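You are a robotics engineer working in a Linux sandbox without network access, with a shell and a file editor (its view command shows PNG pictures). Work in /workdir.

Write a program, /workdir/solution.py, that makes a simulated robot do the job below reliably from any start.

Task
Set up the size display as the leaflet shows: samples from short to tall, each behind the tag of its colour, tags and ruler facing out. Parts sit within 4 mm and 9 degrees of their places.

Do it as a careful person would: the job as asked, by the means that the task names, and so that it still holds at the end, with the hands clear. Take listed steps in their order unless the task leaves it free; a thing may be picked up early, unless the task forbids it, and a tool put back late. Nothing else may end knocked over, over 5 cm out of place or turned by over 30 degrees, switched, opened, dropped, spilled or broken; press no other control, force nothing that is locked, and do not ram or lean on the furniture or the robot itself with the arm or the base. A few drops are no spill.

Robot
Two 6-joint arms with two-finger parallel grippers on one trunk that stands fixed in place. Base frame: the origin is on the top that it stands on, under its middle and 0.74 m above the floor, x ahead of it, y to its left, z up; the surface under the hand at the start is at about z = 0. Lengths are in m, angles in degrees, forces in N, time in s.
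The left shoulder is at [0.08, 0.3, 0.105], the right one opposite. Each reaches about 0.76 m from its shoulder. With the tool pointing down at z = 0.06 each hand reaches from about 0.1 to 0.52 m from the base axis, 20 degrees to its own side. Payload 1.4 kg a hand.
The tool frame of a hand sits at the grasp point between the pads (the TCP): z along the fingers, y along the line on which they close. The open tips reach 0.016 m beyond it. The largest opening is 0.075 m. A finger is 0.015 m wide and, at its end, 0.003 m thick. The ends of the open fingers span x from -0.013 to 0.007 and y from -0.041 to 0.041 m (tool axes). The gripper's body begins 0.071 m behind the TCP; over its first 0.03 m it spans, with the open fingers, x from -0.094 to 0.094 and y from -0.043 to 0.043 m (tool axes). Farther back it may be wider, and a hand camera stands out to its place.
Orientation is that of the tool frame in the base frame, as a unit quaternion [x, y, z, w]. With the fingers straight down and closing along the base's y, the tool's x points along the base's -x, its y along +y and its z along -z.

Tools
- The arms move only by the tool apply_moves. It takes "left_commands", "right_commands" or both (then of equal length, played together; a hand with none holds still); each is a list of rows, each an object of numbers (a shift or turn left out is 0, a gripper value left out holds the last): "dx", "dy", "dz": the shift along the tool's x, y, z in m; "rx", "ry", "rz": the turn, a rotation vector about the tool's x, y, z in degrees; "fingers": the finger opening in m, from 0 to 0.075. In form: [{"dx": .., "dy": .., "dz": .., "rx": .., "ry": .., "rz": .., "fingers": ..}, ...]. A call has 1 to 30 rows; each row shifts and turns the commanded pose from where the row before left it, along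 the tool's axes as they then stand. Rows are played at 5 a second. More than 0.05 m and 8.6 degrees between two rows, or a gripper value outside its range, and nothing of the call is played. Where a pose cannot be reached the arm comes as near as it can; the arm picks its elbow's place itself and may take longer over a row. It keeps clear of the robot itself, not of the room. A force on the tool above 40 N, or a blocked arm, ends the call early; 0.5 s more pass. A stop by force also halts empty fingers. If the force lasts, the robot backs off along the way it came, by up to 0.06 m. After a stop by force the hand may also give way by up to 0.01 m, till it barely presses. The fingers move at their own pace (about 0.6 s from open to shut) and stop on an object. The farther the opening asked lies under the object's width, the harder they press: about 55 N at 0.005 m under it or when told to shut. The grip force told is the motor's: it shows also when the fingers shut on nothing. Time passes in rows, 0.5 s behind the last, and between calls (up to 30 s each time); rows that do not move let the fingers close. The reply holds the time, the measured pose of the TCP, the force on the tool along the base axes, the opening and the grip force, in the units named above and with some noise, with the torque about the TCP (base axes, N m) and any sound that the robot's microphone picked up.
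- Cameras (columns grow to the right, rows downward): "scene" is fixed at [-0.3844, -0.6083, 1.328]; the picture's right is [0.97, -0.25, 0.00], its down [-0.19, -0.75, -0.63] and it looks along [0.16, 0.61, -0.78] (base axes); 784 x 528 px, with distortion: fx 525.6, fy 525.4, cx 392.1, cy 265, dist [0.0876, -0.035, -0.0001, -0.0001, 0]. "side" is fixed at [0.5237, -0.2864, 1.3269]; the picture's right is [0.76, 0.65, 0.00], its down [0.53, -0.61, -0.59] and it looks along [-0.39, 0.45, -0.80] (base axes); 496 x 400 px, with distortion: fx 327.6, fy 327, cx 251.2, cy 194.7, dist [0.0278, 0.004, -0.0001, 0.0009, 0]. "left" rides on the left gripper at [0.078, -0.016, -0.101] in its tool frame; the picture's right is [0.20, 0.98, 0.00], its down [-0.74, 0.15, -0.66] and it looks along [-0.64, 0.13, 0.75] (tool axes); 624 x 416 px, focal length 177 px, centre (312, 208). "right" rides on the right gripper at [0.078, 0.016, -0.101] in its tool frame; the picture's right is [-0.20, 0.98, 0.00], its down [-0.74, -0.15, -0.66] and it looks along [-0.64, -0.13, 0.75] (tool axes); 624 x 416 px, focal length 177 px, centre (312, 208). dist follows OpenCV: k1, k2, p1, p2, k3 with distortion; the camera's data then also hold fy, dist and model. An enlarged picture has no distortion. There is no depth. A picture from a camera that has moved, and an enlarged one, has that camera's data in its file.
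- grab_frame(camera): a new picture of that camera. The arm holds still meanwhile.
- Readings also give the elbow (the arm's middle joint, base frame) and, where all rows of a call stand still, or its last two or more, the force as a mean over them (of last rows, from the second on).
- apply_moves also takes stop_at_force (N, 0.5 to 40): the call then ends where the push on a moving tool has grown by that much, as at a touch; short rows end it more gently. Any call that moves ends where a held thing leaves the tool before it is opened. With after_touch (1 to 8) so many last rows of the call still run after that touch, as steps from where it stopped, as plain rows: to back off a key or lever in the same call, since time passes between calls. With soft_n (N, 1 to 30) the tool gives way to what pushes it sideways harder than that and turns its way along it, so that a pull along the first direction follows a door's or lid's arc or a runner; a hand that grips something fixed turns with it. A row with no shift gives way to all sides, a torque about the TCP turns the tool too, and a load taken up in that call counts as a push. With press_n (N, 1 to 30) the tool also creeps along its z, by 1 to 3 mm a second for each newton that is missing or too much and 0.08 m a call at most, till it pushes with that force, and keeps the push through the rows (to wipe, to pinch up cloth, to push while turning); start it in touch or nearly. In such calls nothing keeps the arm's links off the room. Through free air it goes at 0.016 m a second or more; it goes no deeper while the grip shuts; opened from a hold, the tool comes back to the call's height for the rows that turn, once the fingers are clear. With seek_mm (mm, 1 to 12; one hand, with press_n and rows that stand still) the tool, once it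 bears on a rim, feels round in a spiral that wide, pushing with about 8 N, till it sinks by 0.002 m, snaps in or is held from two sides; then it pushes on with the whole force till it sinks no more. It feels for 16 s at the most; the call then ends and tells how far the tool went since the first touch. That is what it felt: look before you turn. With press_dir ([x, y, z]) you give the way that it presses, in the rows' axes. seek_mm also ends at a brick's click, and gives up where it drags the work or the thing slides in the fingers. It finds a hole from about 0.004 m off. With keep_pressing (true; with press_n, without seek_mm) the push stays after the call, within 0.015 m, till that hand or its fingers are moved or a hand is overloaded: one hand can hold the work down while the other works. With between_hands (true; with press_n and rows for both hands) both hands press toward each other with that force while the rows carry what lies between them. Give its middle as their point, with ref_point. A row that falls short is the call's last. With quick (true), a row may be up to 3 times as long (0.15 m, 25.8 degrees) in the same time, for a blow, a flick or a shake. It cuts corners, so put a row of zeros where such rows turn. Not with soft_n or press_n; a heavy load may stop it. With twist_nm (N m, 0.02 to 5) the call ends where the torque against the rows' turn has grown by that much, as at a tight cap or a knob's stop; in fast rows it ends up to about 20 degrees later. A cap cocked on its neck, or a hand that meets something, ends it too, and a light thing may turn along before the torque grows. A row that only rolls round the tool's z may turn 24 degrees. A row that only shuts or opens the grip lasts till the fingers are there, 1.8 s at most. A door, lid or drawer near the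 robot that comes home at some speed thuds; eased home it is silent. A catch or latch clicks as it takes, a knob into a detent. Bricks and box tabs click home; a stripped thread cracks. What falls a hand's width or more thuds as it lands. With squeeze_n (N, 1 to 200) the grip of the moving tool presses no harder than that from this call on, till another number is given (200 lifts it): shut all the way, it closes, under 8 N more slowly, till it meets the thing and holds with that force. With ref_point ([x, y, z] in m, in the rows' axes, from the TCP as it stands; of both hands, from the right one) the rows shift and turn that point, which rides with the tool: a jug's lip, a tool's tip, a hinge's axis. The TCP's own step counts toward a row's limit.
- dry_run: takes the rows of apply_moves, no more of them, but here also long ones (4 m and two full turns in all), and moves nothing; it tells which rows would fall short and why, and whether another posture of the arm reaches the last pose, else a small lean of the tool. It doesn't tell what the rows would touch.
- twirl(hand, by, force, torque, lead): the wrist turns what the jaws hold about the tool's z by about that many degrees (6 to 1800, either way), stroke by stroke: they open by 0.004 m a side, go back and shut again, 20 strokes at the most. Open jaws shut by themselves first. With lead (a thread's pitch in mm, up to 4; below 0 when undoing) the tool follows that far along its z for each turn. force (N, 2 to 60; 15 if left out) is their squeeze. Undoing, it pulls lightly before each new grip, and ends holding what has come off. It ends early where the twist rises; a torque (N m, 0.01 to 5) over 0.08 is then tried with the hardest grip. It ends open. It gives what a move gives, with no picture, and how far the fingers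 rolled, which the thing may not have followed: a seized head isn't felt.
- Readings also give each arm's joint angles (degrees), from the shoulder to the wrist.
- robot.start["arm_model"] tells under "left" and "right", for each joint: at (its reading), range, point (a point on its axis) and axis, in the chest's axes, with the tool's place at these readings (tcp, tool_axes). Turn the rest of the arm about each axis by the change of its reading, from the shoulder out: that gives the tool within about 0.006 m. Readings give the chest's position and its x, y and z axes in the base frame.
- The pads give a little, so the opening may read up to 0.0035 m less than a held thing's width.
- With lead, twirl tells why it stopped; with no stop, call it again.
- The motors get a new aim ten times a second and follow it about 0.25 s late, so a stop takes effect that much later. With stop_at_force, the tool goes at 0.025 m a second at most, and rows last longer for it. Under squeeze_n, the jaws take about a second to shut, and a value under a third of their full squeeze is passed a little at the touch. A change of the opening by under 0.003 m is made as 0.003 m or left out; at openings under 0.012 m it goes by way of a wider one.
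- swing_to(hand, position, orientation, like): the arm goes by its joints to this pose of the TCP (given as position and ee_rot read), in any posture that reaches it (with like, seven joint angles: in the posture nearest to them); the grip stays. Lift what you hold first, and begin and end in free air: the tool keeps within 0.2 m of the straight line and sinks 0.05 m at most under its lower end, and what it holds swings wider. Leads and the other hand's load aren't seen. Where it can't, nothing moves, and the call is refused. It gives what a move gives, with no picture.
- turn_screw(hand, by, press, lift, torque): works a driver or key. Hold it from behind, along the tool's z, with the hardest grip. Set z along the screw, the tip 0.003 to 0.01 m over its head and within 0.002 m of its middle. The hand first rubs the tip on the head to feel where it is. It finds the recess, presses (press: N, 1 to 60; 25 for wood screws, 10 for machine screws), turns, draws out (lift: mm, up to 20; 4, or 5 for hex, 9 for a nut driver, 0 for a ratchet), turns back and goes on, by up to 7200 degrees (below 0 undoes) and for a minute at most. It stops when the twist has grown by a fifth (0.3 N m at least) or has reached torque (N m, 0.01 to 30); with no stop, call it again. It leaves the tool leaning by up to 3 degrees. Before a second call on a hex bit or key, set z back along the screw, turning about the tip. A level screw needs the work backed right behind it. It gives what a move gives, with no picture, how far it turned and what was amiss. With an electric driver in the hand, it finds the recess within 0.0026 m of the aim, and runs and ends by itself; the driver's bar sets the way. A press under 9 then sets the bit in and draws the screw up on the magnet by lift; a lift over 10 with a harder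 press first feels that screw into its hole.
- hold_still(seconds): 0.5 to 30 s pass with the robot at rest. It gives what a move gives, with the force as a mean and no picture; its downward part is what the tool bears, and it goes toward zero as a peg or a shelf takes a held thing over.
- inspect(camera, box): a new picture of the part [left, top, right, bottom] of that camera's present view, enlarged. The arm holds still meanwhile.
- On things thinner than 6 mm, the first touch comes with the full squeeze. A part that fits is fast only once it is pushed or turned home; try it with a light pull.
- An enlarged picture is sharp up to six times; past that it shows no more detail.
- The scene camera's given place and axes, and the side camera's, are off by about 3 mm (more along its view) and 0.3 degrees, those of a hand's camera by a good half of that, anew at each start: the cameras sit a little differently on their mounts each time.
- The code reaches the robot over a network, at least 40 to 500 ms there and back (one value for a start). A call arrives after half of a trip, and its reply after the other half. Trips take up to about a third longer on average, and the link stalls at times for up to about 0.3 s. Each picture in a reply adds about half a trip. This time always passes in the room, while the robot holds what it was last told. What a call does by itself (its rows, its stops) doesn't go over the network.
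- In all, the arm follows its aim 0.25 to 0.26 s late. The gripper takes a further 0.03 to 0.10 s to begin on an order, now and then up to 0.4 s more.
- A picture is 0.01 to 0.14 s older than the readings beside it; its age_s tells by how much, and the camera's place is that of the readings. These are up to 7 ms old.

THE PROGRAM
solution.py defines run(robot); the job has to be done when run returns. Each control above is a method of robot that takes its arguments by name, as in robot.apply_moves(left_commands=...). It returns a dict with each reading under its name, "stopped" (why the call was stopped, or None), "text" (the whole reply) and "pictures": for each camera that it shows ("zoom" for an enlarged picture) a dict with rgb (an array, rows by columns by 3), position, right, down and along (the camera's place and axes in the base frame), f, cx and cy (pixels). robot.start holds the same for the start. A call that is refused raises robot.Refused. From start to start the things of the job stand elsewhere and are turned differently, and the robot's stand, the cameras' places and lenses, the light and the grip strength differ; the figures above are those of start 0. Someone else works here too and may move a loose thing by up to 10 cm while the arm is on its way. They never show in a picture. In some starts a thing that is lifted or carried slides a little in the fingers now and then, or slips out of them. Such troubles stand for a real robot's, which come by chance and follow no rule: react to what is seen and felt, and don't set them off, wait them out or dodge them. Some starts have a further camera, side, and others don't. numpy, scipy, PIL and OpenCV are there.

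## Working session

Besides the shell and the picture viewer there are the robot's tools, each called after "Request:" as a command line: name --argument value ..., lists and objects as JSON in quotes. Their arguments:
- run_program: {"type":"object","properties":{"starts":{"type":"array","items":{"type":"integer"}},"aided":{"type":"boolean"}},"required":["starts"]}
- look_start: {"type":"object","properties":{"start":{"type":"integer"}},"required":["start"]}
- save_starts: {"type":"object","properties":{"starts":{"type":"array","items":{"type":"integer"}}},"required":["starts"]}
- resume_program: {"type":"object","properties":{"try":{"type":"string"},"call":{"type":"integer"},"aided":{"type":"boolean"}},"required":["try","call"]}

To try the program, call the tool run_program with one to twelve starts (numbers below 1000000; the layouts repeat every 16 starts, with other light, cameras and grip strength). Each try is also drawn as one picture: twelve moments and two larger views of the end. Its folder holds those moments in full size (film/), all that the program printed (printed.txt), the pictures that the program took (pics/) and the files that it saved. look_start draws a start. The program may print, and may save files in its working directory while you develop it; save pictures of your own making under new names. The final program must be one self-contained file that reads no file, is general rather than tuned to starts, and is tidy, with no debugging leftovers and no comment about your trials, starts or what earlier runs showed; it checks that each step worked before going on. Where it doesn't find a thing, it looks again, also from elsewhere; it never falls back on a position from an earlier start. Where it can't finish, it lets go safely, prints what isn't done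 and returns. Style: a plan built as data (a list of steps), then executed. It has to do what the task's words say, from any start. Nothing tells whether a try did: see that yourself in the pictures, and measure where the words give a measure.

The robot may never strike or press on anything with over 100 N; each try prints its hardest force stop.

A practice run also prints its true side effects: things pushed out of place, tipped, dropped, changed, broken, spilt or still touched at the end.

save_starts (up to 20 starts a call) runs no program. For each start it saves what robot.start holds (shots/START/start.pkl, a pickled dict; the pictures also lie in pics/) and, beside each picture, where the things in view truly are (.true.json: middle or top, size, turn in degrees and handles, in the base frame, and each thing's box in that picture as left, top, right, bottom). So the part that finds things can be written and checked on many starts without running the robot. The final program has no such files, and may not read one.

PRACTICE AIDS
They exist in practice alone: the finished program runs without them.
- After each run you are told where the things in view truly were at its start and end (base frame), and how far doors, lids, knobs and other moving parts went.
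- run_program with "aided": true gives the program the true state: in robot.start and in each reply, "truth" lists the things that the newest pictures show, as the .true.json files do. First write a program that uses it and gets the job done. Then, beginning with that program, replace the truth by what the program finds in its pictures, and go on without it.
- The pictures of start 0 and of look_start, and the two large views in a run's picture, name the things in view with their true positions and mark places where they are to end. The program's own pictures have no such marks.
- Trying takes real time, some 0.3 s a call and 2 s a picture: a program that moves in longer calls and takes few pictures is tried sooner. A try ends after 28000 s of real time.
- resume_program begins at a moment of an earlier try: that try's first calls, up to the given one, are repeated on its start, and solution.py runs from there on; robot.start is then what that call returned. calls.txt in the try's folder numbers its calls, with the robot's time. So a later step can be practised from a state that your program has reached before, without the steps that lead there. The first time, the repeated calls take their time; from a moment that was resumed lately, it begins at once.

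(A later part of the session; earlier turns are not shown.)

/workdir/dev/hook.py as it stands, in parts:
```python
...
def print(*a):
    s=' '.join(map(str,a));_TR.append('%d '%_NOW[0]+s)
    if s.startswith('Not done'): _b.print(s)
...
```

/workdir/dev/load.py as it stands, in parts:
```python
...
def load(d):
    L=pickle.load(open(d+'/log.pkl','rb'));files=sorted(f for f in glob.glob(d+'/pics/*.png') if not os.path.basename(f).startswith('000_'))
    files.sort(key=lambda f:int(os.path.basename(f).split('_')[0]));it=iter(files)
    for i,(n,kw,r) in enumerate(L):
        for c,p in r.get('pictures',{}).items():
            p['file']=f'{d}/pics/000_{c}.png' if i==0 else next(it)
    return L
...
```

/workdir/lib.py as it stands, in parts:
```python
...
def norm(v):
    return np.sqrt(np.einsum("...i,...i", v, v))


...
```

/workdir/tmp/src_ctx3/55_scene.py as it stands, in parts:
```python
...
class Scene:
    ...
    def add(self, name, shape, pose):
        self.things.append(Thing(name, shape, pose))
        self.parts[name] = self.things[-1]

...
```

```bash
cd /workdir/dev; export OMP_NUM_THREADS=1; cat > t_stop.py <<'E'
import pickle,sys,glob
for d in sorted(sum((glob.glob('/workdir/runs/'+p+'*') for p in sys.argv[1:]),[])):
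    try: L=pickle.load(open(d+'/log.pkl','rb'))
    except Exception as e: continue
    keys=set()
    for n,kw,r in L: keys|=set(r)
    print(d[-11:],len(L),[(i,r['stopped'][:60]) for i,(n,kw,r) in enumerate(L) if r.get('stopped')][:6],[k for k in keys if not k.startswith(('left_','right_','chest')) and k not in('truth','pictures','stopped','clock','text','arm_model')])
E
python3 t_stop.py 014 015 016 017 018; cat dry2.py | head -40; cat ../tmp/all.txt
```

```text
014_start48 160 [] ['1.71 times; it has an f, cx and cy of its own', "right joints allow a turn about the tool's z of", '1.79 times; it has an f, cx and cy of its own', '1.73 times; it has an f, cx and cy of its own', '2.31 times; it has an f, cx and cy of its own', 'taken', '1.65 times; it has an f, cx and cy of its own', '1.49 times; it has an f, cx and cy of its own', '1.82 times; it has an f, cx and cy of its own', '1.16 times; it has an f, cx and cy of its own', '2.00 times; it has an f, cx and cy of its own', '1.53 times; it has an f, cx and cy of its own', '1.55 times; it has an f, cx and cy of its own', "left joints allow a turn about the tool's z of"]
014_start49 300 [] ["right joints allow a turn about the tool's z of", '1.79 times; it has an f, cx and cy of its own', '2.04 times; it has an f, cx and cy of its own', '3.36 times; it has an f, cx and cy of its own', '2.08 times; it has an f, cx and cy of its own', '2.81 times; it has an f, cx and cy of its own', '3.47 times; it has an f, cx and cy of its own', 'taken', '1.86 times; it has an f, cx and cy of its own', '1.65 times; it has an f, cx and cy of its own', '3.25 times; it has an f, cx and cy of its own', '3.85 times; it has an f, cx and cy of its own', '1.44 times; it has an f, cx and cy of its own', '1.68 times; it has an f, cx and cy of its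 own', '3.59 times; it has an f, cx and cy of its own', '1.42 times; it has an f, cx and cy of its own', '2.54 times; it has an f, cx and cy of its own', '2.00 times; it has an f, cx and cy of its own', '1.53 times; it has an f, cx and cy of its own', '1.55 times; it has an f, cx and cy of its own', "left joints allow a turn about the tool's z of", '1.89 times; it has an f, cx and cy of its own', '2.97 times; it has an f, cx and cy of its own', '2.74 times; it has an f, cx and cy of its own']
014_start57 287 [] ['4.00 times; it has an f, cx and cy of its own', "right joints allow a turn about the tool's z of", '1.79 times; it has an f, cx and cy of its own', '3.15 times; it has an f, cx and cy of its own', '2.36 times; it has an f, cx and cy of its own', '3.06 times; it has an f, cx and cy of its own', '3.36 times; it has an f, cx and cy of its own', 'taken', '1.86 times; it has an f, cx and cy of its own', '3.72 times; it has an f, cx and cy of its own', '3.25 times; it has an f, cx and cy of its own', '1.33 times; it has an f, cx and cy of its own', '2.42 times; it has an f, cx and cy of its own', '2.48 times; it has an f, cx and cy of its own', '1.35 times; it has an f, cx and cy of its own', '1.68 times; it has an f, cx and cy of its own', '2.60 times; it has an f, cx and cy of its own', '2.00 times; it has an f, cx and cy of its own', '1.58 times; it has an f, cx and cy of its own', "left joints allow a turn about the tool's z of", '1.89 times; it has an f, cx and cy of its own', '2.74 times; it has an f, cx and cy of its own']
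014_start61 250 [] ['4.00 times; it has an f, cx and cy of its own', "right joints allow a turn about the tool's z of", '1.79 times; it has an f, cx and cy of its own', '2.36 times; it has an f, cx and cy of its own', '2.04 times; it has an f, cx and cy of its own', '1.73 times; it has an f, cx and cy of its own', '3.36 times; it has an f, cx and cy of its own', '3.47 times; it has an f, cx and cy of its own', 'taken', '1.86 times; it has an f, cx and cy of its own', '1.65 times; it has an f, cx and cy of its own', '1.49 times; it has an f, cx and cy of its own', '2.12 times; it has an f, cx and cy of its own', '2.26 times; it has an f, cx and cy of its own', '1.82 times; it has an f, cx and cy of its own', '1.93 times; it has an f, cx and cy of its own', '2.00 times; it has an f, cx and cy of its own', '2.89 times; it has an f, cx and cy of its own', '1.58 times; it has an f, cx and cy of its own', "left joints allow a turn about the tool's z of", '2.21 times; it has an f, cx and cy of its own']
015_start49 332 [(331, 'stopped in row 2 (left hand): it sank and bears again, or is')] ['4.00 times; it has an f, cx and cy of its own', "right joints allow a turn about the tool's z of", '1.79 times; it has an f, cx and cy of its own', '2.36 times; it has an f, cx and cy of its own', '3.06 times; it has an f, cx and cy of its own', '2.08 times; it has an f, cx and cy of its own', '3.47 times; it has an f, cx and cy of its own', 'taken', '1.86 times; it has an f, cx and cy of its own', '1.76 times; it has an f, cx and cy of its own', '3.85 times; it has an f, cx and cy of its own', '2.48 times; it has an f, cx and cy of its own', 'the left tool went since the first touch', '1.68 times; it has an f, cx and cy of its own', '1.42 times; it has an f, cx and cy of its own', '2.54 times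; it has an f, cx and cy of its own', '1.55 times; it has an f, cx and cy of its own', '2.89 times; it has an f, cx and cy of its own', 'stopped in row 2 (left hand)', '1.96 times; it has an f, cx and cy of its own', '2.81 times; it has an f, cx and cy of its own', '2.17 times; it has an f, cx and cy of its own', '1.65 times; it has an f, cx and cy of its own', '1.82 times; it has an f, cx and cy of its own', '3.59 times; it has an f, cx and cy of its own', '1.93 times; it has an f, cx and cy of its own', '2.00 times; it has an f, cx and cy of its own', "left joints allow a turn about the tool's z of", '2.74 times; it has an f, cx and cy of its own', '2.21 times; it has an f, cx and cy of its own']
015_start57 329 [] ['4.00 times; it has an f, cx and cy of its own', "right joints allow a turn about the tool's z of", '1.79 times; it has an f, cx and cy of its own', '3.15 times; it has an f, cx and cy of its own', '2.36 times; it has an f, cx and cy of its own', '3.36 times; it has an f, cx and cy of its own', '2.81 times; it has an f, cx and cy of its own', '2.17 times; it has an f, cx and cy of its own', 'taken', '1.86 times; it has an f, cx and cy of its own', '1.37 times; it has an f, cx and cy of its own', '2.12 times; it has an f, cx and cy of its own', '1.33 times; it has an f, cx and cy of its own', '2.67 times; it has an f, cx and cy of its own', '2.26 times; it has an f, cx and cy of its own', 'the left tool went since the first touch', '1.68 times; it has an f, cx and cy of its own', '2.60 times; it has an f, cx and cy of its own', '2.00 times; it has an f, cx and cy of its own', '1.58 times; it has an f, cx and cy of its own', "left joints allow a turn about the tool's z of", '2.74 times; it has an f, cx and cy of its own', '1.96 times; it has an f, cx and cy of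 its own']
015_start61 155 [] ["right joints allow a turn about the tool's z of", '1.79 times; it has an f, cx and cy of its own', '2.04 times; it has an f, cx and cy of its own', '1.73 times; it has an f, cx and cy of its own', '3.36 times; it has an f, cx and cy of its own', '2.08 times; it has an f, cx and cy of its own', '1.46 times; it has an f, cx and cy of its own', '2.17 times; it has an f, cx and cy of its own', 'taken', '1.65 times; it has an f, cx and cy of its own', '1.76 times; it has an f, cx and cy of its own', '1.93 times; it has an f, cx and cy of its own', '2.00 times; it has an f, cx and cy of its own', '1.55 times; it has an f, cx and cy of its own', "left joints allow a turn about the tool's z of", '1.89 times; it has an f, cx and cy of its own']
015_start62 381 [(380, 'stopped in row 2 (left hand): it sank and bears again, or is')] ['1.71 times; it has an f, cx and cy of its own', '4.00 times; it has an f, cx and cy of its own', "right joints allow a turn about the tool's z of", '2.04 times; it has an f, cx and cy of its own', '1.73 times; it has an f, cx and cy of its own', '2.08 times; it has an f, cx and cy of its own', '3.47 times; it has an f, cx and cy of its own', '2.31 times; it has an f, cx and cy of its own', 'taken', '3.25 times; it has an f, cx and cy of its own', '3.85 times; it has an f, cx and cy of its own', 'the left tool went since the first touch', '1.42 times; it has an f, cx and cy of its own', '2.54 times; it has an f, cx and cy of its own', '2.89 times; it has an f, cx and cy of its own', 'stopped in row 2 (left hand)', '1.96 times; it has an f, cx and cy of its own', '1.63 times; it has an f, cx and cy of its own', '2.81 times; it has an f, cx and cy of its own', '2.17 times; it has an f, cx and cy of its own', '2.60 times; it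 has an f, cx and cy of its own', '2.00 times; it has an f, cx and cy of its own', '1.53 times; it has an f, cx and cy of its own', '1.17 times; it has an f, cx and cy of its own', '1.58 times; it has an f, cx and cy of its own', "left joints allow a turn about the tool's z of"]
/016_start0 163 [] ["left joints allow a turn about the tool's z of"]
/016_start1 163 [] ["left joints allow a turn about the tool's z of"]
017_start64 787 [] ['4.00 times; it has an f, cx and cy of its own', "right joints allow a turn about the tool's z of", '1.79 times; it has an f, cx and cy of its own', '2.36 times; it has an f, cx and cy of its own', '2.04 times; it has an f, cx and cy of its own', '1.73 times; it has an f, cx and cy of its own', '2.08 times; it has an f, cx and cy of its own', '3.47 times; it has an f, cx and cy of its own', '2.31 times; it has an f, cx and cy of its own', 'taken', '1.86 times; it has an f, cx and cy of its own', '1.30 times; it has an f, cx and cy of its own', '3.72 times; it has an f, cx and cy of its own', '1.76 times; it has an f, cx and cy of its own', '2.42 times; it has an f, cx and cy of its own', '3.85 times; it has an f, cx and cy of its own', '2.48 times; it has an f, cx and cy of its own', '4.16 times; it has an f, cx and cy of its own', '1.35 times; it has an f, cx and cy of its own', '2.54 times; it has an f, cx and cy of its own', '2.89 times; it has an f, cx and cy of its own', '4.95 times; it has an f, cx and cy of its own', '2.97 times; it has an f, cx and cy of its own', '1.96 times; it has an f, cx and cy of its own', '1.39 times; it has an f, cx and cy of its own', '4.33 times; it has an f, cx and cy of its own', '1.51 times; it has an f, cx and cy of its own', '1.63 times; it has an f, cx and cy of its own', '2.81 times; it has an f, cx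 and cy of its own', '2.17 times; it has an f, cx and cy of its own', '5.20 times; it has an f, cx and cy of its own', '1.65 times; it has an f, cx and cy of its own', '1.37 times; it has an f, cx and cy of its own', '2.12 times; it has an f, cx and cy of its own', '1.60 times; it has an f, cx and cy of its own', '2.67 times; it has an f, cx and cy of its own', '1.82 times; it has an f, cx and cy of its own', '3.59 times; it has an f, cx and cy of its own', '2.60 times; it has an f, cx and cy of its own', '1.93 times; it has an f, cx and cy of its own', '2.00 times; it has an f, cx and cy of its own', '1.00 times; it has an f, cx and cy of its own', "left joints allow a turn about the tool's z of", '1.89 times; it has an f, cx and cy of its own', '2.74 times; it has an f, cx and cy of its own']
017_start65 619 [] ['4.00 times; it has an f, cx and cy of its own', "right joints allow a turn about the tool's z of", '1.79 times; it has an f, cx and cy of its own', '2.04 times; it has an f, cx and cy of its own', '2.08 times; it has an f, cx and cy of its own', '1.46 times; it has an f, cx and cy of its own', '3.47 times; it has an f, cx and cy of its own', '2.31 times; it has an f, cx and cy of its own', 'taken', '1.86 times; it has an f, cx and cy of its own', '3.25 times; it has an f, cx and cy of its own', '1.76 times; it has an f, cx and cy of its own', '2.42 times; it has an f, cx and cy of its own', '3.85 times; it has an f, cx and cy of its own', '2.26 times; it has an f, cx and cy of its own', '2.48 times; it has an f, cx and cy of its own', '4.16 times; it has an f, cx and cy of its own', '1.41 times; it has an f, cx and cy of its own', '1.68 times; it has an f, cx and cy of its own', '2.54 times; it has an f, cx and cy of its own', '2.89 times; it has an f, cx and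 cy of its own', '2.97 times; it has an f, cx and cy of its own', '1.96 times; it has an f, cx and cy of its own', '1.51 times; it has an f, cx and cy of its own', '2.17 times; it has an f, cx and cy of its own', '2.12 times; it has an f, cx and cy of its own', '1.82 times; it has an f, cx and cy of its own', '2.60 times; it has an f, cx and cy of its own', '3.59 times; it has an f, cx and cy of its own', '1.93 times; it has an f, cx and cy of its own', '2.00 times; it has an f, cx and cy of its own', '1.58 times; it has an f, cx and cy of its own', "left joints allow a turn about the tool's z of", '1.89 times; it has an f, cx and cy of its own', '2.74 times; it has an f, cx and cy of its own', '2.21 times; it has an f, cx and cy of its own']
017_start70 179 [] ['3.15 times; it has an f, cx and cy of its own', "right joints allow a turn about the tool's z of", '1.79 times; it has an f, cx and cy of its own', '4.00 times; it has an f, cx and cy of its own', '4.33 times; it has an f, cx and cy of its own', '1.51 times; it has an f, cx and cy of its own', 'left hand out of reach, approached as far as the arm can', '3.47 times; it has an f, cx and cy of its own', '4.52 times; it has an f, cx and cy of its own', 'taken', '5.20 times; it has an f, cx and cy of its own', 'the left forearm leant on something, up to 15 N', '1.30 times; it has an f, cx and cy of its own', '2.26 times; it has an f, cx and cy of its own', '4.16 times; it has an f, cx and cy of its own', '1.82 times; it has an f, cx and cy of its own', '2.00 times; it has an f, cx and cy of its own', "left joints allow a turn about the tool's z of", '4.95 times; it has an f, cx and cy of its own', '1.96 times; it has an f, cx and cy of its own']
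017_start73 753 [] ['1.71 times; it has an f, cx and cy of its own', '3.15 times; it has an f, cx and cy of its own', "right joints allow a turn about the tool's z of", '4.00 times; it has an f, cx and cy of its own', '2.36 times; it has an f, cx and cy of its own', '1.73 times; it has an f, cx and cy of its own', '2.04 times; it has an f, cx and cy of its own', '3.06 times; it has an f, cx and cy of its own', '2.08 times; it has an f, cx and cy of its own', '1.46 times; it has an f, cx and cy of its own', '3.47 times; it has an f, cx and cy of its own', '2.31 times; it has an f, cx and cy of its own', 'taken', '1.86 times; it has an f, cx and cy of its own', '1.28 times; it has an f, cx and cy of its own', '1.49 times; it has an f, cx and cy of its own', '3.72 times; it has an f, cx and cy of its own', '3.25 times; it has an f, cx and cy of its own', '1.76 times; it has an f, cx and cy of its own', '1.33 times; it has an f, cx and cy of its own', '2.42 times; it has an f, cx and cy of its own', '3.85 times; it has an f, cx and cy of its own', '2.26 times; it has an f, cx and cy of its own', '2.48 times; it has an f, cx and cy of its own', '1.68 times; it has an f, cx and cy of its own', '1.42 times; it has an f, cx and cy of its own', '2.54 times; it has an f, cx and cy of its own', '1.55 times; it has an f, cx and cy of its own', '2.97 times; it has an f, cx and cy of its own', '1.96 times; it has an f, cx and cy of its own', '4.33 times; it has an f, cx and cy of its own', '1.51 times; it has an f, cx and cy of its own', '1.32 times; it has an f, cx and cy of its own', '1.63 times; it has an f, cx and cy of its own', '2.81 times; it has an f, cx and cy of its own', '2.17 times; it has an f, cx and cy of its own', '1.24 times; it has an f, cx and cy of its own', '1.65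 times; it has an f, cx and cy of its own', '1.37 times; it has an f, cx and cy of its own', '2.12 times; it has an f, cx and cy of its own', '2.67 times; it has an f, cx and cy of its own', '1.82 times; it has an f, cx and cy of its own', '2.60 times; it has an f, cx and cy of its own', '3.59 times; it has an f, cx and cy of its own', '1.93 times; it has an f, cx and cy of its own', '2.00 times; it has an f, cx and cy of its own', '1.53 times; it has an f, cx and cy of its own', '1.58 times; it has an f, cx and cy of its own', "left joints allow a turn about the tool's z of", '1.89 times; it has an f, cx and cy of its own', '4.73 times; it has an f, cx and cy of its own', '2.74 times; it has an f, cx and cy of its own', '2.21 times; it has an f, cx and cy of its own']
< truncated 1308 characters >96 times; it has an f, cx and cy of its own', '4.33 times; it has an f, cx and cy of its own', '1.63 times; it has an f, cx and cy of its own', '2.81 times; it has an f, cx and cy of its own', '4.52 times; it has an f, cx and cy of its own', '5.20 times; it has an f, cx and cy of its own', '1.65 times; it has an f, cx and cy of its own', '2.12 times; it has an f, cx and cy of its own', '1.60 times; it has an f, cx and cy of its own', '2.67 times; it has an f, cx and cy of its own', '1.82 times; it has an f, cx and cy of its own', '3.59 times; it has an f, cx and cy of its own', '2.60 times; it has an f, cx and cy of its own', '1.93 times; it has an f, cx and cy of its own', '2.00 times; it has an f, cx and cy of its own', '1.53 times; it has an f, cx and cy of its own', '1.00 times; it has an f, cx and cy of its own', '1.58 times; it has an f, cx and cy of its own', "left joints allow a turn about the tool's z of", '1.89 times; it has an f, cx and cy of its own', '4.73 times; it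 has an f, cx and cy of its own', '2.74 times; it has an f, cx and cy of its own', '2.21 times; it has an f, cx and cy of its own']
018_start83 464 [] ['3.15 times; it has an f, cx and cy of its own', "right joints allow a turn about the tool's z of", '2.36 times; it has an f, cx and cy of its own', '1.79 times; it has an f, cx and cy of its own', '2.04 times; it has an f, cx and cy of its own', '1.73 times; it has an f, cx and cy of its own', '4.00 times; it has an f, cx and cy of its own', '3.36 times; it has an f, cx and cy of its own', '3.47 times; it has an f, cx and cy of its own', 'taken', '1.86 times; it has an f, cx and cy of its own', '3.72 times; it has an f, cx and cy of its own', '3.25 times; it has an f, cx and cy of its own', '1.76 times; it has an f, cx and cy of its own', 'right hand out of reach, approached as far as the arm can', '3.85 times; it has an f, cx and cy of its own', '4.16 times; it has an f, cx and cy of its own', '1.68 times; it has an f, cx and cy of its own', '1.42 times; it has an f, cx and cy of its own', '2.54 times; it has an f, cx and cy of its own', '2.89 times; it has an f, cx and cy of its own', '4.95 times; it has an f, cx and cy of its own', '4.33 times; it has an f, cx and cy of its own', '2.81 times; it has an f, cx and cy of its own', '4.52 times; it has an f, cx and cy of its own', '5.20 times; it has an f, cx and cy of its own', '3.59 times; it has an f, cx and cy of its own', '2.00 times; it has an f, cx and cy of its own', "left joints allow a turn about the tool's z of", '1.89 times; it has an f, cx and cy of its own', '4.73 times; it has an f, cx and cy of its own', '2.74 times; it has an f, cx and cy of its own']
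018_start85 689 [] ['4.00 times; it has an f, cx and cy of its own', "right joints allow a turn about the tool's z of", '1.79 times; it has an f, cx and cy of its own', '3.15 times; it has an f, cx and cy of its own', '2.04 times; it has an f, cx and cy of its own', '1.73 times; it has an f, cx and cy of its own', '3.06 times; it has an f, cx and cy of its own', '2.36 times; it has an f, cx and cy of its own', '3.36 times; it has an f, cx and cy of its own', '2.08 times; it has an f, cx and cy of its own', '1.46 times; it has an f, cx and cy of its own', '2.31 times; it has an f, cx and cy of its own', 'taken', '1.86 times; it has an f, cx and cy of its own', '1.28 times; it has an f, cx and cy of its own', '1.49 times; it has an f, cx and cy of its own', '3.72 times; it has an f, cx and cy of its own', '1.76 times; it has an f, cx and cy of its own', '2.42 times; it has an f, cx and cy of its own', '3.85 times; it has an f, cx and cy of its own', '2.26 times; it has an f, cx and cy of its own', '2.48 times; it has an f, cx and cy of its own', '4.16 times; it has an f, cx and cy of its own', '1.35 times; it has an f, cx and cy of its own', '1.68 times; it has an f, cx and cy of its own', '1.25 times; it has an f, cx and cy of its own', '2.54 times; it has an f, cx and cy of its own', '2.89 times; it has an f, cx and cy of its own', '2.97 times; it has an f, cx and cy of its own', '1.96 times; it has an f, cx and cy of its own', '1.63 times; it has an f, cx and cy of its own', '2.81 times; it has an f, cx and cy of its own', '2.17 times; it has an f, cx and cy of its own', '1.65 times; it has an f, cx and cy of its own', '2.12 times; it has an f, cx and cy of its own', '2.67 times; it has an f, cx and cy of its own', '1.82 times; it has an f, cx and cy of its own', '2.60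 times; it has an f, cx and cy of its own', '3.59 times; it has an f, cx and cy of its own', '1.93 times; it has an f, cx and cy of its own', '2.00 times; it has an f, cx and cy of its own', '1.53 times; it has an f, cx and cy of its own', '1.58 times; it has an f, cx and cy of its own', "left joints allow a turn about the tool's z of", '2.74 times; it has an f, cx and cy of its own', '2.21 times; it has an f, cx and cy of its own']
018_start86 656 [] ['4.00 times; it has an f, cx and cy of its own', "right joints allow a turn about the tool's z of", '2.36 times; it has an f, cx and cy of its own', '1.73 times; it has an f, cx and cy of its own', '2.04 times; it has an f, cx and cy of its own', '3.06 times; it has an f, cx and cy of its own', '3.36 times; it has an f, cx and cy of its own', '2.08 times; it has an f, cx and cy of its own', '1.04 times; it has an f, cx and cy of its own', '2.31 times; it has an f, cx and cy of its own', 'taken', '1.86 times; it has an f, cx and cy of its own', '1.21 times; it has an f, cx and cy of its own', '1.28 times; it has an f, cx and cy of its own', '3.25 times; it has an f, cx and cy of its own', '1.76 times; it has an f, cx and cy of its own', '1.07 times; it has an f, cx and cy of its own', '1.33 times; it has an f, cx and cy of its own', '1.08 times; it has an f, cx and cy of its own', '2.42 times; it has an f, cx and cy of its own', '3.85 times; it has an f, cx and cy of its own', '2.26 times; it has an f, cx and cy of its own', '2.48 times; it has an f, cx and cy of its own', '1.44 times; it has an f, cx and cy of its own', '1.68 times; it has an f, cx and cy of its own', '2.54 times; it has an f, cx and cy of its own', '1.18 times; it has an f, cx and cy of its own', '1.55 times; it has an f, cx and cy of its own', '2.89 times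; it has an f, cx and cy of its own', '1.96 times; it has an f, cx and cy of its own', '1.39 times; it has an f, cx and cy of its own', '1.32 times; it has an f, cx and cy of its own', '2.81 times; it has an f, cx and cy of its own', '2.17 times; it has an f, cx and cy of its own', '1.27 times; it has an f, cx and cy of its own', '1.24 times; it has an f, cx and cy of its own', '1.65 times; it has an f, cx and cy of its own', '2.12 times; it has an f, cx and cy of its own', '2.67 times; it has an f, cx and cy of its own', '1.82 times; it has an f, cx and cy of its own', '2.60 times; it has an f, cx and cy of its own', '1.93 times; it has an f, cx and cy of its own', '1.16 times; it has an f, cx and cy of its own', '2.00 times; it has an f, cx and cy of its own', '1.13 times; it has an f, cx and cy of its own', '1.00 times; it has an f, cx and cy of its own', '1.20 times; it has an f, cx and cy of its own', '1.58 times; it has an f, cx and cy of its own', "left joints allow a turn about the tool's z of", '1.89 times; it has an f, cx and cy of its own', '2.74 times; it has an f, cx and cy of its own', '2.21 times; it has an f, cx and cy of its own']
018_start88 678 [] ['4.00 times; it has an f, cx and cy of its own', "right joints allow a turn about the tool's z of", '3.15 times; it has an f, cx and cy of its own', '2.36 times; it has an f, cx and cy of its own', '1.73 times; it has an f, cx and cy of its own', '2.04 times; it has an f, cx and cy of its own', '3.06 times; it has an f, cx and cy of its own', '3.36 times; it has an f, cx and cy of its own', '2.08 times; it has an f, cx and cy of its own', '1.46 times; it has an f, cx and cy of its own', '2.31 times; it has an f, cx and cy of its own', 'taken', '1.86 times; it has an f, cx and cy of its own', '1.30 times; it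 has an f, cx and cy of its own', '1.49 times; it has an f, cx and cy of its own', '3.72 times; it has an f, cx and cy of its own', '3.25 times; it has an f, cx and cy of its own', '2.42 times; it has an f, cx and cy of its own', '3.85 times; it has an f, cx and cy of its own', '2.26 times; it has an f, cx and cy of its own', '2.48 times; it has an f, cx and cy of its own', '4.16 times; it has an f, cx and cy of its own', '1.41 times; it has an f, cx and cy of its own', '1.25 times; it has an f, cx and cy of its own', '2.54 times; it has an f, cx and cy of its own', '1.55 times; it has an f, cx and cy of its own', '2.89 times; it has an f, cx and cy of its own', '2.97 times; it has an f, cx and cy of its own', '1.96 times; it has an f, cx and cy of its own', '1.39 times; it has an f, cx and cy of its own', '1.51 times; it has an f, cx and cy of its own', '1.32 times; it has an f, cx and cy of its own', '2.81 times; it has an f, cx and cy of its own', '2.17 times; it has an f, cx and cy of its own', '1.24 times; it has an f, cx and cy of its own', '1.65 times; it has an f, cx and cy of its own', '2.12 times; it has an f, cx and cy of its own', '1.60 times; it has an f, cx and cy of its own', '2.67 times; it has an f, cx and cy of its own', '1.82 times; it has an f, cx and cy of its own', '2.60 times; it has an f, cx and cy of its own', '1.93 times; it has an f, cx and cy of its own', '1.16 times; it has an f, cx and cy of its own', '2.00 times; it has an f, cx and cy of its own', '1.53 times; it has an f, cx and cy of its own', "left joints allow a turn about the tool's z of", '1.89 times; it has an f, cx and cy of its own', '2.74 times; it has an f, cx and cy of its own']
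018_start91 926 [] ['4.00 times; it has an f, cx and cy of its own', "right joints allow a turn about the tool's z of", '2.36 times; it has an f, cx and cy of its own', '2.04 times; it has an f, cx and cy of its own', '1.73 times; it has an f, cx and cy of its own', '3.06 times; it has an f, cx and cy of its own', '3.36 times; it has an f, cx and cy of its own', '2.08 times; it has an f, cx and cy of its own', '3.47 times; it has an f, cx and cy of its own', '2.31 times; it has an f, cx and cy of its own', 'taken', '1.86 times; it has an f, cx and cy of its own', '3.72 times; it has an f, cx and cy of its own', '3.25 times; it has an f, cx and cy of its own', '1.76 times; it has an f, cx and cy of its own', '2.42 times; it has an f, cx and cy of its own', '3.85 times; it has an f, cx and cy of its own', '2.26 times; it has an f, cx and cy of its own', '2.48 times; it has an f, cx and cy of its own', '1.35 times; it has an f, cx and cy of its own', '1.44 times; it has an f, cx and cy of its own', '1.68 times; it has an f, cx and cy of its own', '2.54 times; it has an f, cx and cy of its own', '1.55 times; it has an f, cx and cy of its own', '2.89 times; it has an f, cx and cy of its own', '2.97 times; it has an f, cx and cy of its own', '1.96 times; it has an f, cx and cy of its own', '1.63 times; it has an f, cx and cy of its own', '2.17 times; it has an f, cx and cy of its own', '1.37 times; it has an f, cx and cy of its own', '2.12 times; it has an f, cx and cy of its own', '1.60 times; it has an f, cx and cy of its own', '2.67 times; it has an f, cx and cy of its own', '1.82 times; it has an f, cx and cy of its own', '2.60 times; it has an f, cx and cy of its own', '3.59 times; it has an f, cx and cy of its own', '1.93 times; it has an f, cx and cy of its own', '2.00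 times; it has an f, cx and cy of its own', '1.53 times; it has an f, cx and cy of its own', "left joints allow a turn about the tool's z of", '1.89 times; it has an f, cx and cy of its own', '2.74 times; it has an f, cx and cy of its own', '2.21 times; it has an f, cx and cy of its own']
import re
def run(robot):
    arms={h:Arm(robot,h) for h in SIDES}
    for a in arms.values():
        T=a.tool();up=a.solve(shift(z=.03)@T)
        a.travel([up if np.isfinite(up).all() else a.read,np.array([0,-30,90,85,0,0])*DEG],fingers=.05)
    def ok(a,T,f):
        q=a.solve(T)
        if np.isnan(q).any(): return '.'
        mid=np.array([q[0]/DEG,-20,95,80,q[4]/DEG,q[5]/DEG])*DEG
        path=np.vstack([np.linspace(a.aim,mid,6),np.linspace(mid,q,7)[1:]])
        tools=links(path)[-1];steps=untwist(inv(tools[:-1])@tools[1:])
        rows=[dict(zip(("dx","dy","dz","rx","ry","rz"),map(float,s/[1,1,1,DEG,DEG,DEG]))) for s in steps];rows[0]['fingers']=f
        t=robot.dry_run(**{a.hand+'_commands':rows})['text'];good='11 (' not in t
        NOTES.append((a.hand,q,f,good,t));return 'O' if good else 'x'
    for name,x,y,z,yaws,f in [('tag1',.155,.309,.048,(95,-85),.02),('tag1w',.155,.309,.048,(95,),.07),('tag1e',.155,.309,.048,(5,),.046),('tag2',.16,.256,.048,(95,-85),.02),('tag3',.164,.203,.048,(95,-85),.02),
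            ('rul',.153,.359,.15,(95,-85,5),.02),('p12',.156,.294,.028,(72,-18,-108),.055),('p5',.15,.364,.028,(116,26,-64),.055),('p3',-.022,.228,.028,(-86,-176,94),.055),
            ('m4',.133,.232,.07,(-130,-90,-45,0,45),.045),('m5',.087,.04,.07,(-180,-135,-90,-45,0),.045),('p12b',.091,.067,.028,(-26,-116,154),.055)]:
        for yaw in yaws:
            print(name,yaw,''.join(ok(arms['left'],standing(x,y,yaw*DEG,z)@turn(Y,-t*DEG)@TOOL_DOWN,f) for t in range(-60,61,10)))
018_start82 pli 74,60,47,73,76/37 key 78/0 pil 90/30 mat 94/26 mon 87/12 pen 71/26 rack 1 leaf 3 20s
018_start85 pli 67,77,70,67,71/38 key 70/11 pil 78/34 mat 86/37 mon 80/9 pen 78/37 rack 1 leaf 3 22s
018_start86 pli 80,57,77,81,82/31 key 60/0 pil 76/41 mat 94/35 mon 70/6 pen 78/26 rack 1 leaf 3 20s
018_start88 pli 71,75,59,73,66/31 key 82/0 pil 75/31 mat 93/37 mon 86/24 pen 77/16 rack 1 leaf 3 20s
```

```bash
cd /workdir/dev; python3 - <<'E'
import pickle
N=pickle.load(open('/workdir/runs/016_start0/notes.pkl','rb'))
seen=set()
for n in N:
    t=n[-1]
    k=''.join(c for c in t if not c.isdigit())[:400]
    if k not in seen and len(seen)<5: seen.add(k);print(repr(t[:600]))
E
cat t_short.py; python3 t_short.py 018_start82 018_start83 017_start70 2>&1 | head -30
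```

```text
from load import *
L=pickle.load(open('/workdir/runs/%s/log.pkl'%sys.argv[1],'rb'))
for i,(n,kw,r) in enumerate(L):
    if r.get('stopped') or any('out of reach' in k for k in r) or 'refused' in r:
        print(i,n,{k:v for k,v in r.items() if 'reach' in k or k in('stopped','refused') or 'joint' in k or 'position' in k})
```

```bash
cd /workdir/dev; ls ../runs/016_start0 ../runs/013_start8 ../runs/012_start8; grep -l "fall short" -r ../runs --include=*.pkl --include=*.txt | head; python3 - <<'E'
import pickle,glob
for f in ['/workdir/runs/013_start8/log.pkl','/workdir/runs/012_start8/log.pkl']:
    L=pickle.load(open(f,'rb'));seen=set()
    for n,kw,r in L:
        if n=='dry_run':
            k=''.join(c for c in r.get('text','') if not c.isdigit())[:200]
            if k not in seen and len(seen)<3: seen.add(k);print({a:str(b)[:500] for a,b in r.items()})
E
for d in 018_start82 018_start83; do python3 t_short.py $d | head -4 | cut -c1-600; done
```

```text
../runs/012_start8:
calls.txt
film
film.png
log.pkl
notes.pkl
pics
printed.txt
solution.py

../runs/013_start8:
calls.txt
film
film.png
log.pkl
notes.pkl
pics
printed.txt
solution.py

../runs/016_start0:
calls.txt
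film
film.png
fits.pkl
log.pkl
notes.pkl
pics
printed.txt
solution.py
trace.txt
../runs/003_start0/printed.txt
../runs/013_start8/log.pkl
../runs/013_start8/notes.pkl
../runs/012_start8/log.pkl
../runs/012_start8/notes.pkl
{'stopped': 'None', 'text': "left hand would fall short: row 11 (row 11: the arm would meet the robot's body; short by 0.01 m and 3.0 degrees; no clear posture reaches the last pose from here; it does with the tool turned by [-11.0, 4.0, -9.0] degrees about the base axes)", 'left hand would fall short': "row 11 (row 11: the arm would meet the robot's body; short by 0.01 m and 3.0 degrees; no clear posture reaches the last pose from here; it does with the tool turned by [-11.0, 4.0, -9.0] degrees about the base axes)", 'truth': "[{'name': 'display board', 'centre': [0.458, 0.353, 0.014], 'size': [0.32, 0.11, 0.028], 'yaw': 87.0, 'tilt': 0, 'foot_top_z': [0.0, 0.028]}, {'name': 'short ruler', 'centre': [0.236, 0.507, 0.087], 'size': [0.028, 0.003, 0.165], 'yaw': -87.0, 'tilt': 1, 'foot_top_z': [0.004, 0.169]}, {'name': 'plinth', 'centre': [0.418, 0.603, 0.014], 'size': [0.036, 0.036, 0.028], 'yaw': 145.0, 'tilt': 0, 'foot_top_z': [0.0, 0.028]}, {'name': 'size tag', 'centre': [0.245, 0.298, 0.032], 'size': [0.036, 0.004, ", 'pictures': '{}'}
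{'stopped': 'None', 'text': "left hand would fall short: row 11 (row 11: the arm would meet the robot's body; short by 0.033 m and 3.0 degrees; no clear posture reaches the last pose from here; it does with the tool turned by [-23.0, 19.0, 0.0] degrees about the base axes)", 'left hand would fall short': "row 11 (row 11: the arm would meet the robot's body; short by 0.033 m and 3.0 degrees; no clear posture reaches the last pose from here; it does with the tool turned by [-23.0, 19.0, 0.0] degrees about the base axes)", 'truth': "[{'name': 'display board', 'centre': [0.458, 0.353, 0.014], 'size': [0.32, 0.11, 0.028], 'yaw': 87.0, 'tilt': 0, 'foot_top_z': [0.0, 0.028]}, {'name': 'short ruler', 'centre': [0.236, 0.507, 0.087], 'size': [0.028, 0.003, 0.165], 'yaw': -87.0, 'tilt': 1, 'foot_top_z': [0.004, 0.169]}, {'name': 'plinth', 'centre': [0.418, 0.603, 0.014], 'size': [0.036, 0.036, 0.028], 'yaw': 145.0, 'tilt': 0, 'foot_top_z': [0.0, 0.028]}, {'name': 'size tag', 'centre': [0.245, 0.298, 0.032], 'size': [0.036, 0.004, ", 'pictures': '{}'}
{'stopped': 'None', 'text': 'every row is in reach', 'every row is in reach': '', 'truth': "[{'name': 'display board', 'centre': [0.458, 0.353, 0.014], 'size': [0.32, 0.11, 0.028], 'yaw': 87.0, 'tilt': 0, 'foot_top_z': [0.0, 0.028]}, {'name': 'short ruler', 'centre': [0.236, 0.507, 0.087], 'size': [0.028, 0.003, 0.165], 'yaw': -87.0, 'tilt': 1, 'foot_top_z': [0.004, 0.169]}, {'name': 'plinth', 'centre': [0.418, 0.603, 0.014], 'size': [0.036, 0.036, 0.028], 'yaw': 145.0, 'tilt': 0, 'foot_top_z': [0.0, 0.028]}, {'name': 'size tag', 'centre': [0.245, 0.298, 0.032], 'size': [0.036, 0.004, ", 'pictures': '{}'}
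{'stopped': 'None', 'text': "left hand would fall short: row 29 (row 29: the arm would meet the robot's body; short by 0.003 m and 2.0 degrees; no clear posture reaches the last pose from here; it does with the tool turned by [9.0, 27.0, 11.0] degrees about the base axes)", 'left hand would fall short': "row 29 (row 29: the arm would meet the robot's body; short by 0.003 m and 2.0 degrees; no clear posture reaches the last pose from here; it does with the tool turned by [9.0, 27.0, 11.0] degrees about the base axes)", 'pictures': '{}'}
{'stopped': 'None', 'text': "left hand would fall short: row 25, 26, 27, 28, 29 (row 25: the arm would meet the robot's body; short by 0.007 m and 2.0 degrees; no clear posture reaches the last pose from here)", 'left hand would fall short': "row 25, 26, 27, 28, 29 (row 25: the arm would meet the robot's body; short by 0.007 m and 2.0 degrees; no clear posture reaches the last pose from here)", 'pictures': '{}'}
{'stopped': 'None', 'text': 'every row is in reach', 'every row is in reach': '', 'pictures': '{}'}
391 apply_moves {'stopped': None, 'left_position': [0.1425, 0.4454, 0.2894], 'left_joint angles': [-61.6, -31.2, 0.0, 89.9, 85.3, 88.6, -1.0], 'right_position': [0.0615, -0.1287, 0.1199], 'right_joint angles': [118.6, -7.6, 0.0, 120.4, 81.3, 109.0, -44.6], 'right hand out of reach, approached as far as the arm can': "row 13 (row 13: the arm would meet the robot's body; short by 0.005 m and 4.0 degrees)", "right joints allow a turn about the tool's z of": [0.0, -70.0], 'chest position': [0.0, -0.0, 0.1051]}
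392 apply_moves {'stopped': None, 'left_position': [0.1425, 0.4454, 0.2894], 'left_joint angles': [-61.6, -31.2, 0.0, 89.9, 85.3, 88.6, -1.0], 'right_position': [0.0616, -0.1288, 0.1198], 'right_joint angles': [118.6, -7.6, 0.0, 120.4, 81.3, 109.0, -44.6], 'right hand out of reach, approached as far as the arm can': "row 1 (row 1: the arm would meet the robot's body; short by 0.005 m and 1.0 degrees)", "right joints allow a turn about the tool's z of": [0.0, -70.0], 'chest position': [0.0, -0.0, 0.1051]}
393 apply_moves {'stopped': None, 'left_position': [0.1425, 0.4454, 0.2895], 'left_joint angles': [-61.6, -31.2, 0.0, 89.9, 85.3, 88.6, -1.0], 'right_position': [0.062, -0.1291, 0.1205], 'right_joint angles': [118.4, -7.8, 0.0, 120.5, 81.3, 109.0, -44.5], 'right hand out of reach, approached as far as the arm can': "row 9 (row 9: the arm would meet the robot's body; short by 0.004 m and 2.0 degrees)", "right joints allow a turn about the tool's z of": [0.0, -70.0], 'chest position': [0.0, -0.0, 0.1051]}
394 apply_moves {'stopped': None, 'left_position': [0.1425, 0.4454, 0.2895], 'left_joint angles': [-61.6, -31.2, 0.0, 89.9, 85.3, 88.6, -1.0], 'right_position': [0.0621, -0.1292, 0.1205], 'right_joint angles': [118.4, -7.8, 0.0, 120.5, 81.3, 109.0, -44.5], 'right hand out of reach, approached as far as the arm can': "row 1 (row 1: the arm would meet the robot's body; short by 0.003 m and 2.0 degrees)", "right joints allow a turn about the tool's z of": [0.0, -70.0], 'chest position': [0.0, -0.0, 0.1051]}Traceback (most recent call last):
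  File "/workdir/dev/t_short.py", line 5, in <module>
    print(i,n,{k:v for k,v in r.items() if 'reach' in k or k in('stopped','refused') or 'joint' in k or 'position' in k})
    ~~~~~^^^^^^^^^^^^^^^^^^^^^^^^^^^^^^^^^^^^^^^^^^^^^^^^^^^^^^^^^^^^^^^^^^^^^^^^^^^^^^^^^^^^^^^^^^^^^^^^^^^^^^^^^^^^^^^^
BrokenPipeError: [Errno 32] Broken pipe
```

```bash
cd /workdir/dev; export OMP_NUM_THREADS=1; cat t_tr.py; grep -n "TROUBLE\|take\|STEP\|again" ../runs/018_start88/trace.txt | head -40 | cut -c1-170; cat ../runs/018_start88/printed.txt | cut -c1-300 | head; cat ../tmp/all.txt | tail -n +5
```

```text
from load import *
# t_tr.py run name x y [r]: truth history of things near a place
L=pickle.load(open('/workdir/runs/%s/log.pkl'%sys.argv[1],'rb'));last=None
for i,(n,kw,r) in enumerate(L):
    for t in r.get('truth') or []:
        if t['name']==sys.argv[2] and norm(np.array(t['centre'][:2])-[float(sys.argv[3]),float(sys.argv[4])])<float((sys.argv[5:] or [.05])[0]):
            k=(t['centre'],t['yaw'],t['tilt'])
            if k!=last: print(i,*k)
            last=k
21:138 STEP plinth 1
22:138   take plinth [427.3 601.2  -0.1] left 1.53 16 36 True
42:167 STEP plinth 2
43:167   take plinth [292.9 669.2  -0.1] left 1.68 8 36 True
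45:169   TROUBLE the plinth is not where it was
46:175   again plinth [0.33, 0.12, 0.11, 0.08, 0.01] [ 14.8 -97.   -0.1  -0.   -0.    6. ]
47:178   again plinth [0.68, 0.12, 0.06, 0.06, 0.01] [ 13.3 -95.2  -0.    0.    0.   -3.6]
48:178   take plinth [378.8 626.2  -0.1] left 1.63 16 36 True
68:204   TROUBLE the plinth did not go in
83:223 STEP plinth 3
84:223   take plinth [212.5 576.1   0. ] left 2.41 8 36 True
103:249 STEP plinth 4
104:249   take plinth [136.8 408.5   0.1] left 3.29 16 36 True
125:274 STEP plinth 5
126:274   TROUBLE it is out of reach
127:274   TROUBLE it is out of reach
128:274   TROUBLE it is out of reach
129:274   TROUBLE it is out of reach
130:274   TROUBLE it is out of reach
131:274   TROUBLE it is out of reach
132:274   TROUBLE it is out of reach
134:274 STEP key light
135:274   take key light [124.3 184.    0.1] left 1.1 16 26 True
154:304 STEP pill capsule
155:304   take pill capsule [509.3  40.5  -0.2] left 0.99 32 24 True
174:333 STEP match case
175:333   take match case [326.9 378.7  -0. ] left 0.84 16 29 True
194:363 STEP monocular
195:363   take monocular [190.1 141.9  -0. ] left 0.99 16 26 True
214:394 STEP penlight
215:394   take penlight [357.5 143.2   5.1] left 0.85 24 24 True
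234:425   TROUBLE the penlight is not where it was
235:432   again penlight [0.02] [-3.8  3.1  0.  -0.  -0.  -0. ]
236:435   again penlight [0.05] [-1.9  1.9  0.  -0.  -0.  -0. ]
237:437   again penlight [0.05] [-1.9  1.9  0.  -0.  -0.  -0. ]
238:437   TROUBLE it was not found
239:437   TROUBLE it was not found
240:437   TROUBLE it was not found
241:437   TROUBLE it was not found
242:437   TROUBLE it was not found
Not done: the plinth 5, as it is out of reach
Not done: the penlight, as it was not found
Not done: the monocular's tag, as no room to set the monocular's tag in
troubles 24
018_start91 pli 81,70,61,76,72/33 key 58/0 pil 84/24 mat 81/26 mon 81/4 pen 82/25 rack 1 leaf 3 20s
```

```bash
cd /workdir/dev; export OMP_NUM_THREADS=1; python3 t_tr.py 018_start88 plinth .33 .65 .07; sed -n 160,172p ../runs/018_start88/calls.txt; cat > t_moved.py <<'E'
import pickle,sys,glob,numpy as np
# things that jump in the truth without the hand near
for d in sorted(sum((glob.glob('/workdir/runs/'+p+'*') for p in sys.argv[1:]),[])):
    try: L=pickle.load(open(d+'/log.pkl','rb'))
    except Exception: continue
    known=[];out=[]
    for i,(n,kw,r) in enumerate(L):
        if 'left_position' in r: H=[np.array(r[h+'_position']) for h in('left','right')]
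        for t in r.get('truth') or []:
            c=np.array(t['centre'])
            if not any(k==t['name'] and np.linalg.norm(c-p)<.006 for k,p in known):
                if i>124 and t['foot_top_z'][0]<.0125 and min(np.linalg.norm(c-h) for h in H)>.035 and t['name']!='short ruler': out.append((i,t['name'],t['centre'],t['tilt']))
                known.append((t['name'],c))
    print(d[-11:],out[:5])
E
python3 t_moved.py 014 015 017 018
```

```text
0 [0.283, 0.671, 0.014] 145.0 0
168 [0.369, 0.627, 0.014] 142.0 0
185 [0.371, 0.625, 0.014] 142.0 0
186 [0.368, 0.623, 0.023] 142.0 1
259 [0.306, 0.588, 0.175] 155.0 41
160 292.6 s apply_moves
161 295.6 s apply_moves
162 299.0 s apply_moves
163 300.6 s apply_moves
164 301.7 s apply_moves
165 302.7 s apply_moves
166 305.0 s apply_moves
167 305.1 s inspect
168 312.8 s apply_moves
169 312.9 s inspect
170 316.8 s apply_moves
171 316.9 s inspect
172 323.3 s apply_moves
014_start48 []
014_start49 []
014_start57 [(228, 'match case', [0.468, 0.089, 0.054], 0)]
014_start61 []
015_start49 []
015_start57 []
015_start61 []
015_start62 []
017_start64 [(438, 'match case', [0.144, -0.08, 0.052], 1)]
017_start65 []
017_start70 []
017_start73 [(406, 'match case', [0.465, 0.084, 0.053], 1)]
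018_start82 [(474, 'penlight', [0.428, 0.348, 0.017], 86), (475, 'penlight', [0.426, 0.576, 0.012], 89)]
018_start83 [(380, 'monocular', [0.081, -0.019, 0.035], 59), (409, 'monocular', [0.1, 0.028, 0.013], 90)]
018_start85 []
018_start86 [(513, 'penlight', [0.48, 0.136, 0.036], 110), (514, 'penlight', [0.486, 0.13, 0.032], 110), (643, 'size tag', [0.32, 0.287, 0.032], 9)]
018_start88 [(168, 'plinth', [0.369, 0.627, 0.014], 0), (423, 'penlight', [0.472, 0.543, 0.03], 102), (424, 'plinth', [0.365, 0.829, 0.014], 0), (424, 'penlight', [0.356, 0.787, 0.012], 89), (642, 'size tag', [0.161, 0.554, 0.002], 90)]
018_start91 []
```

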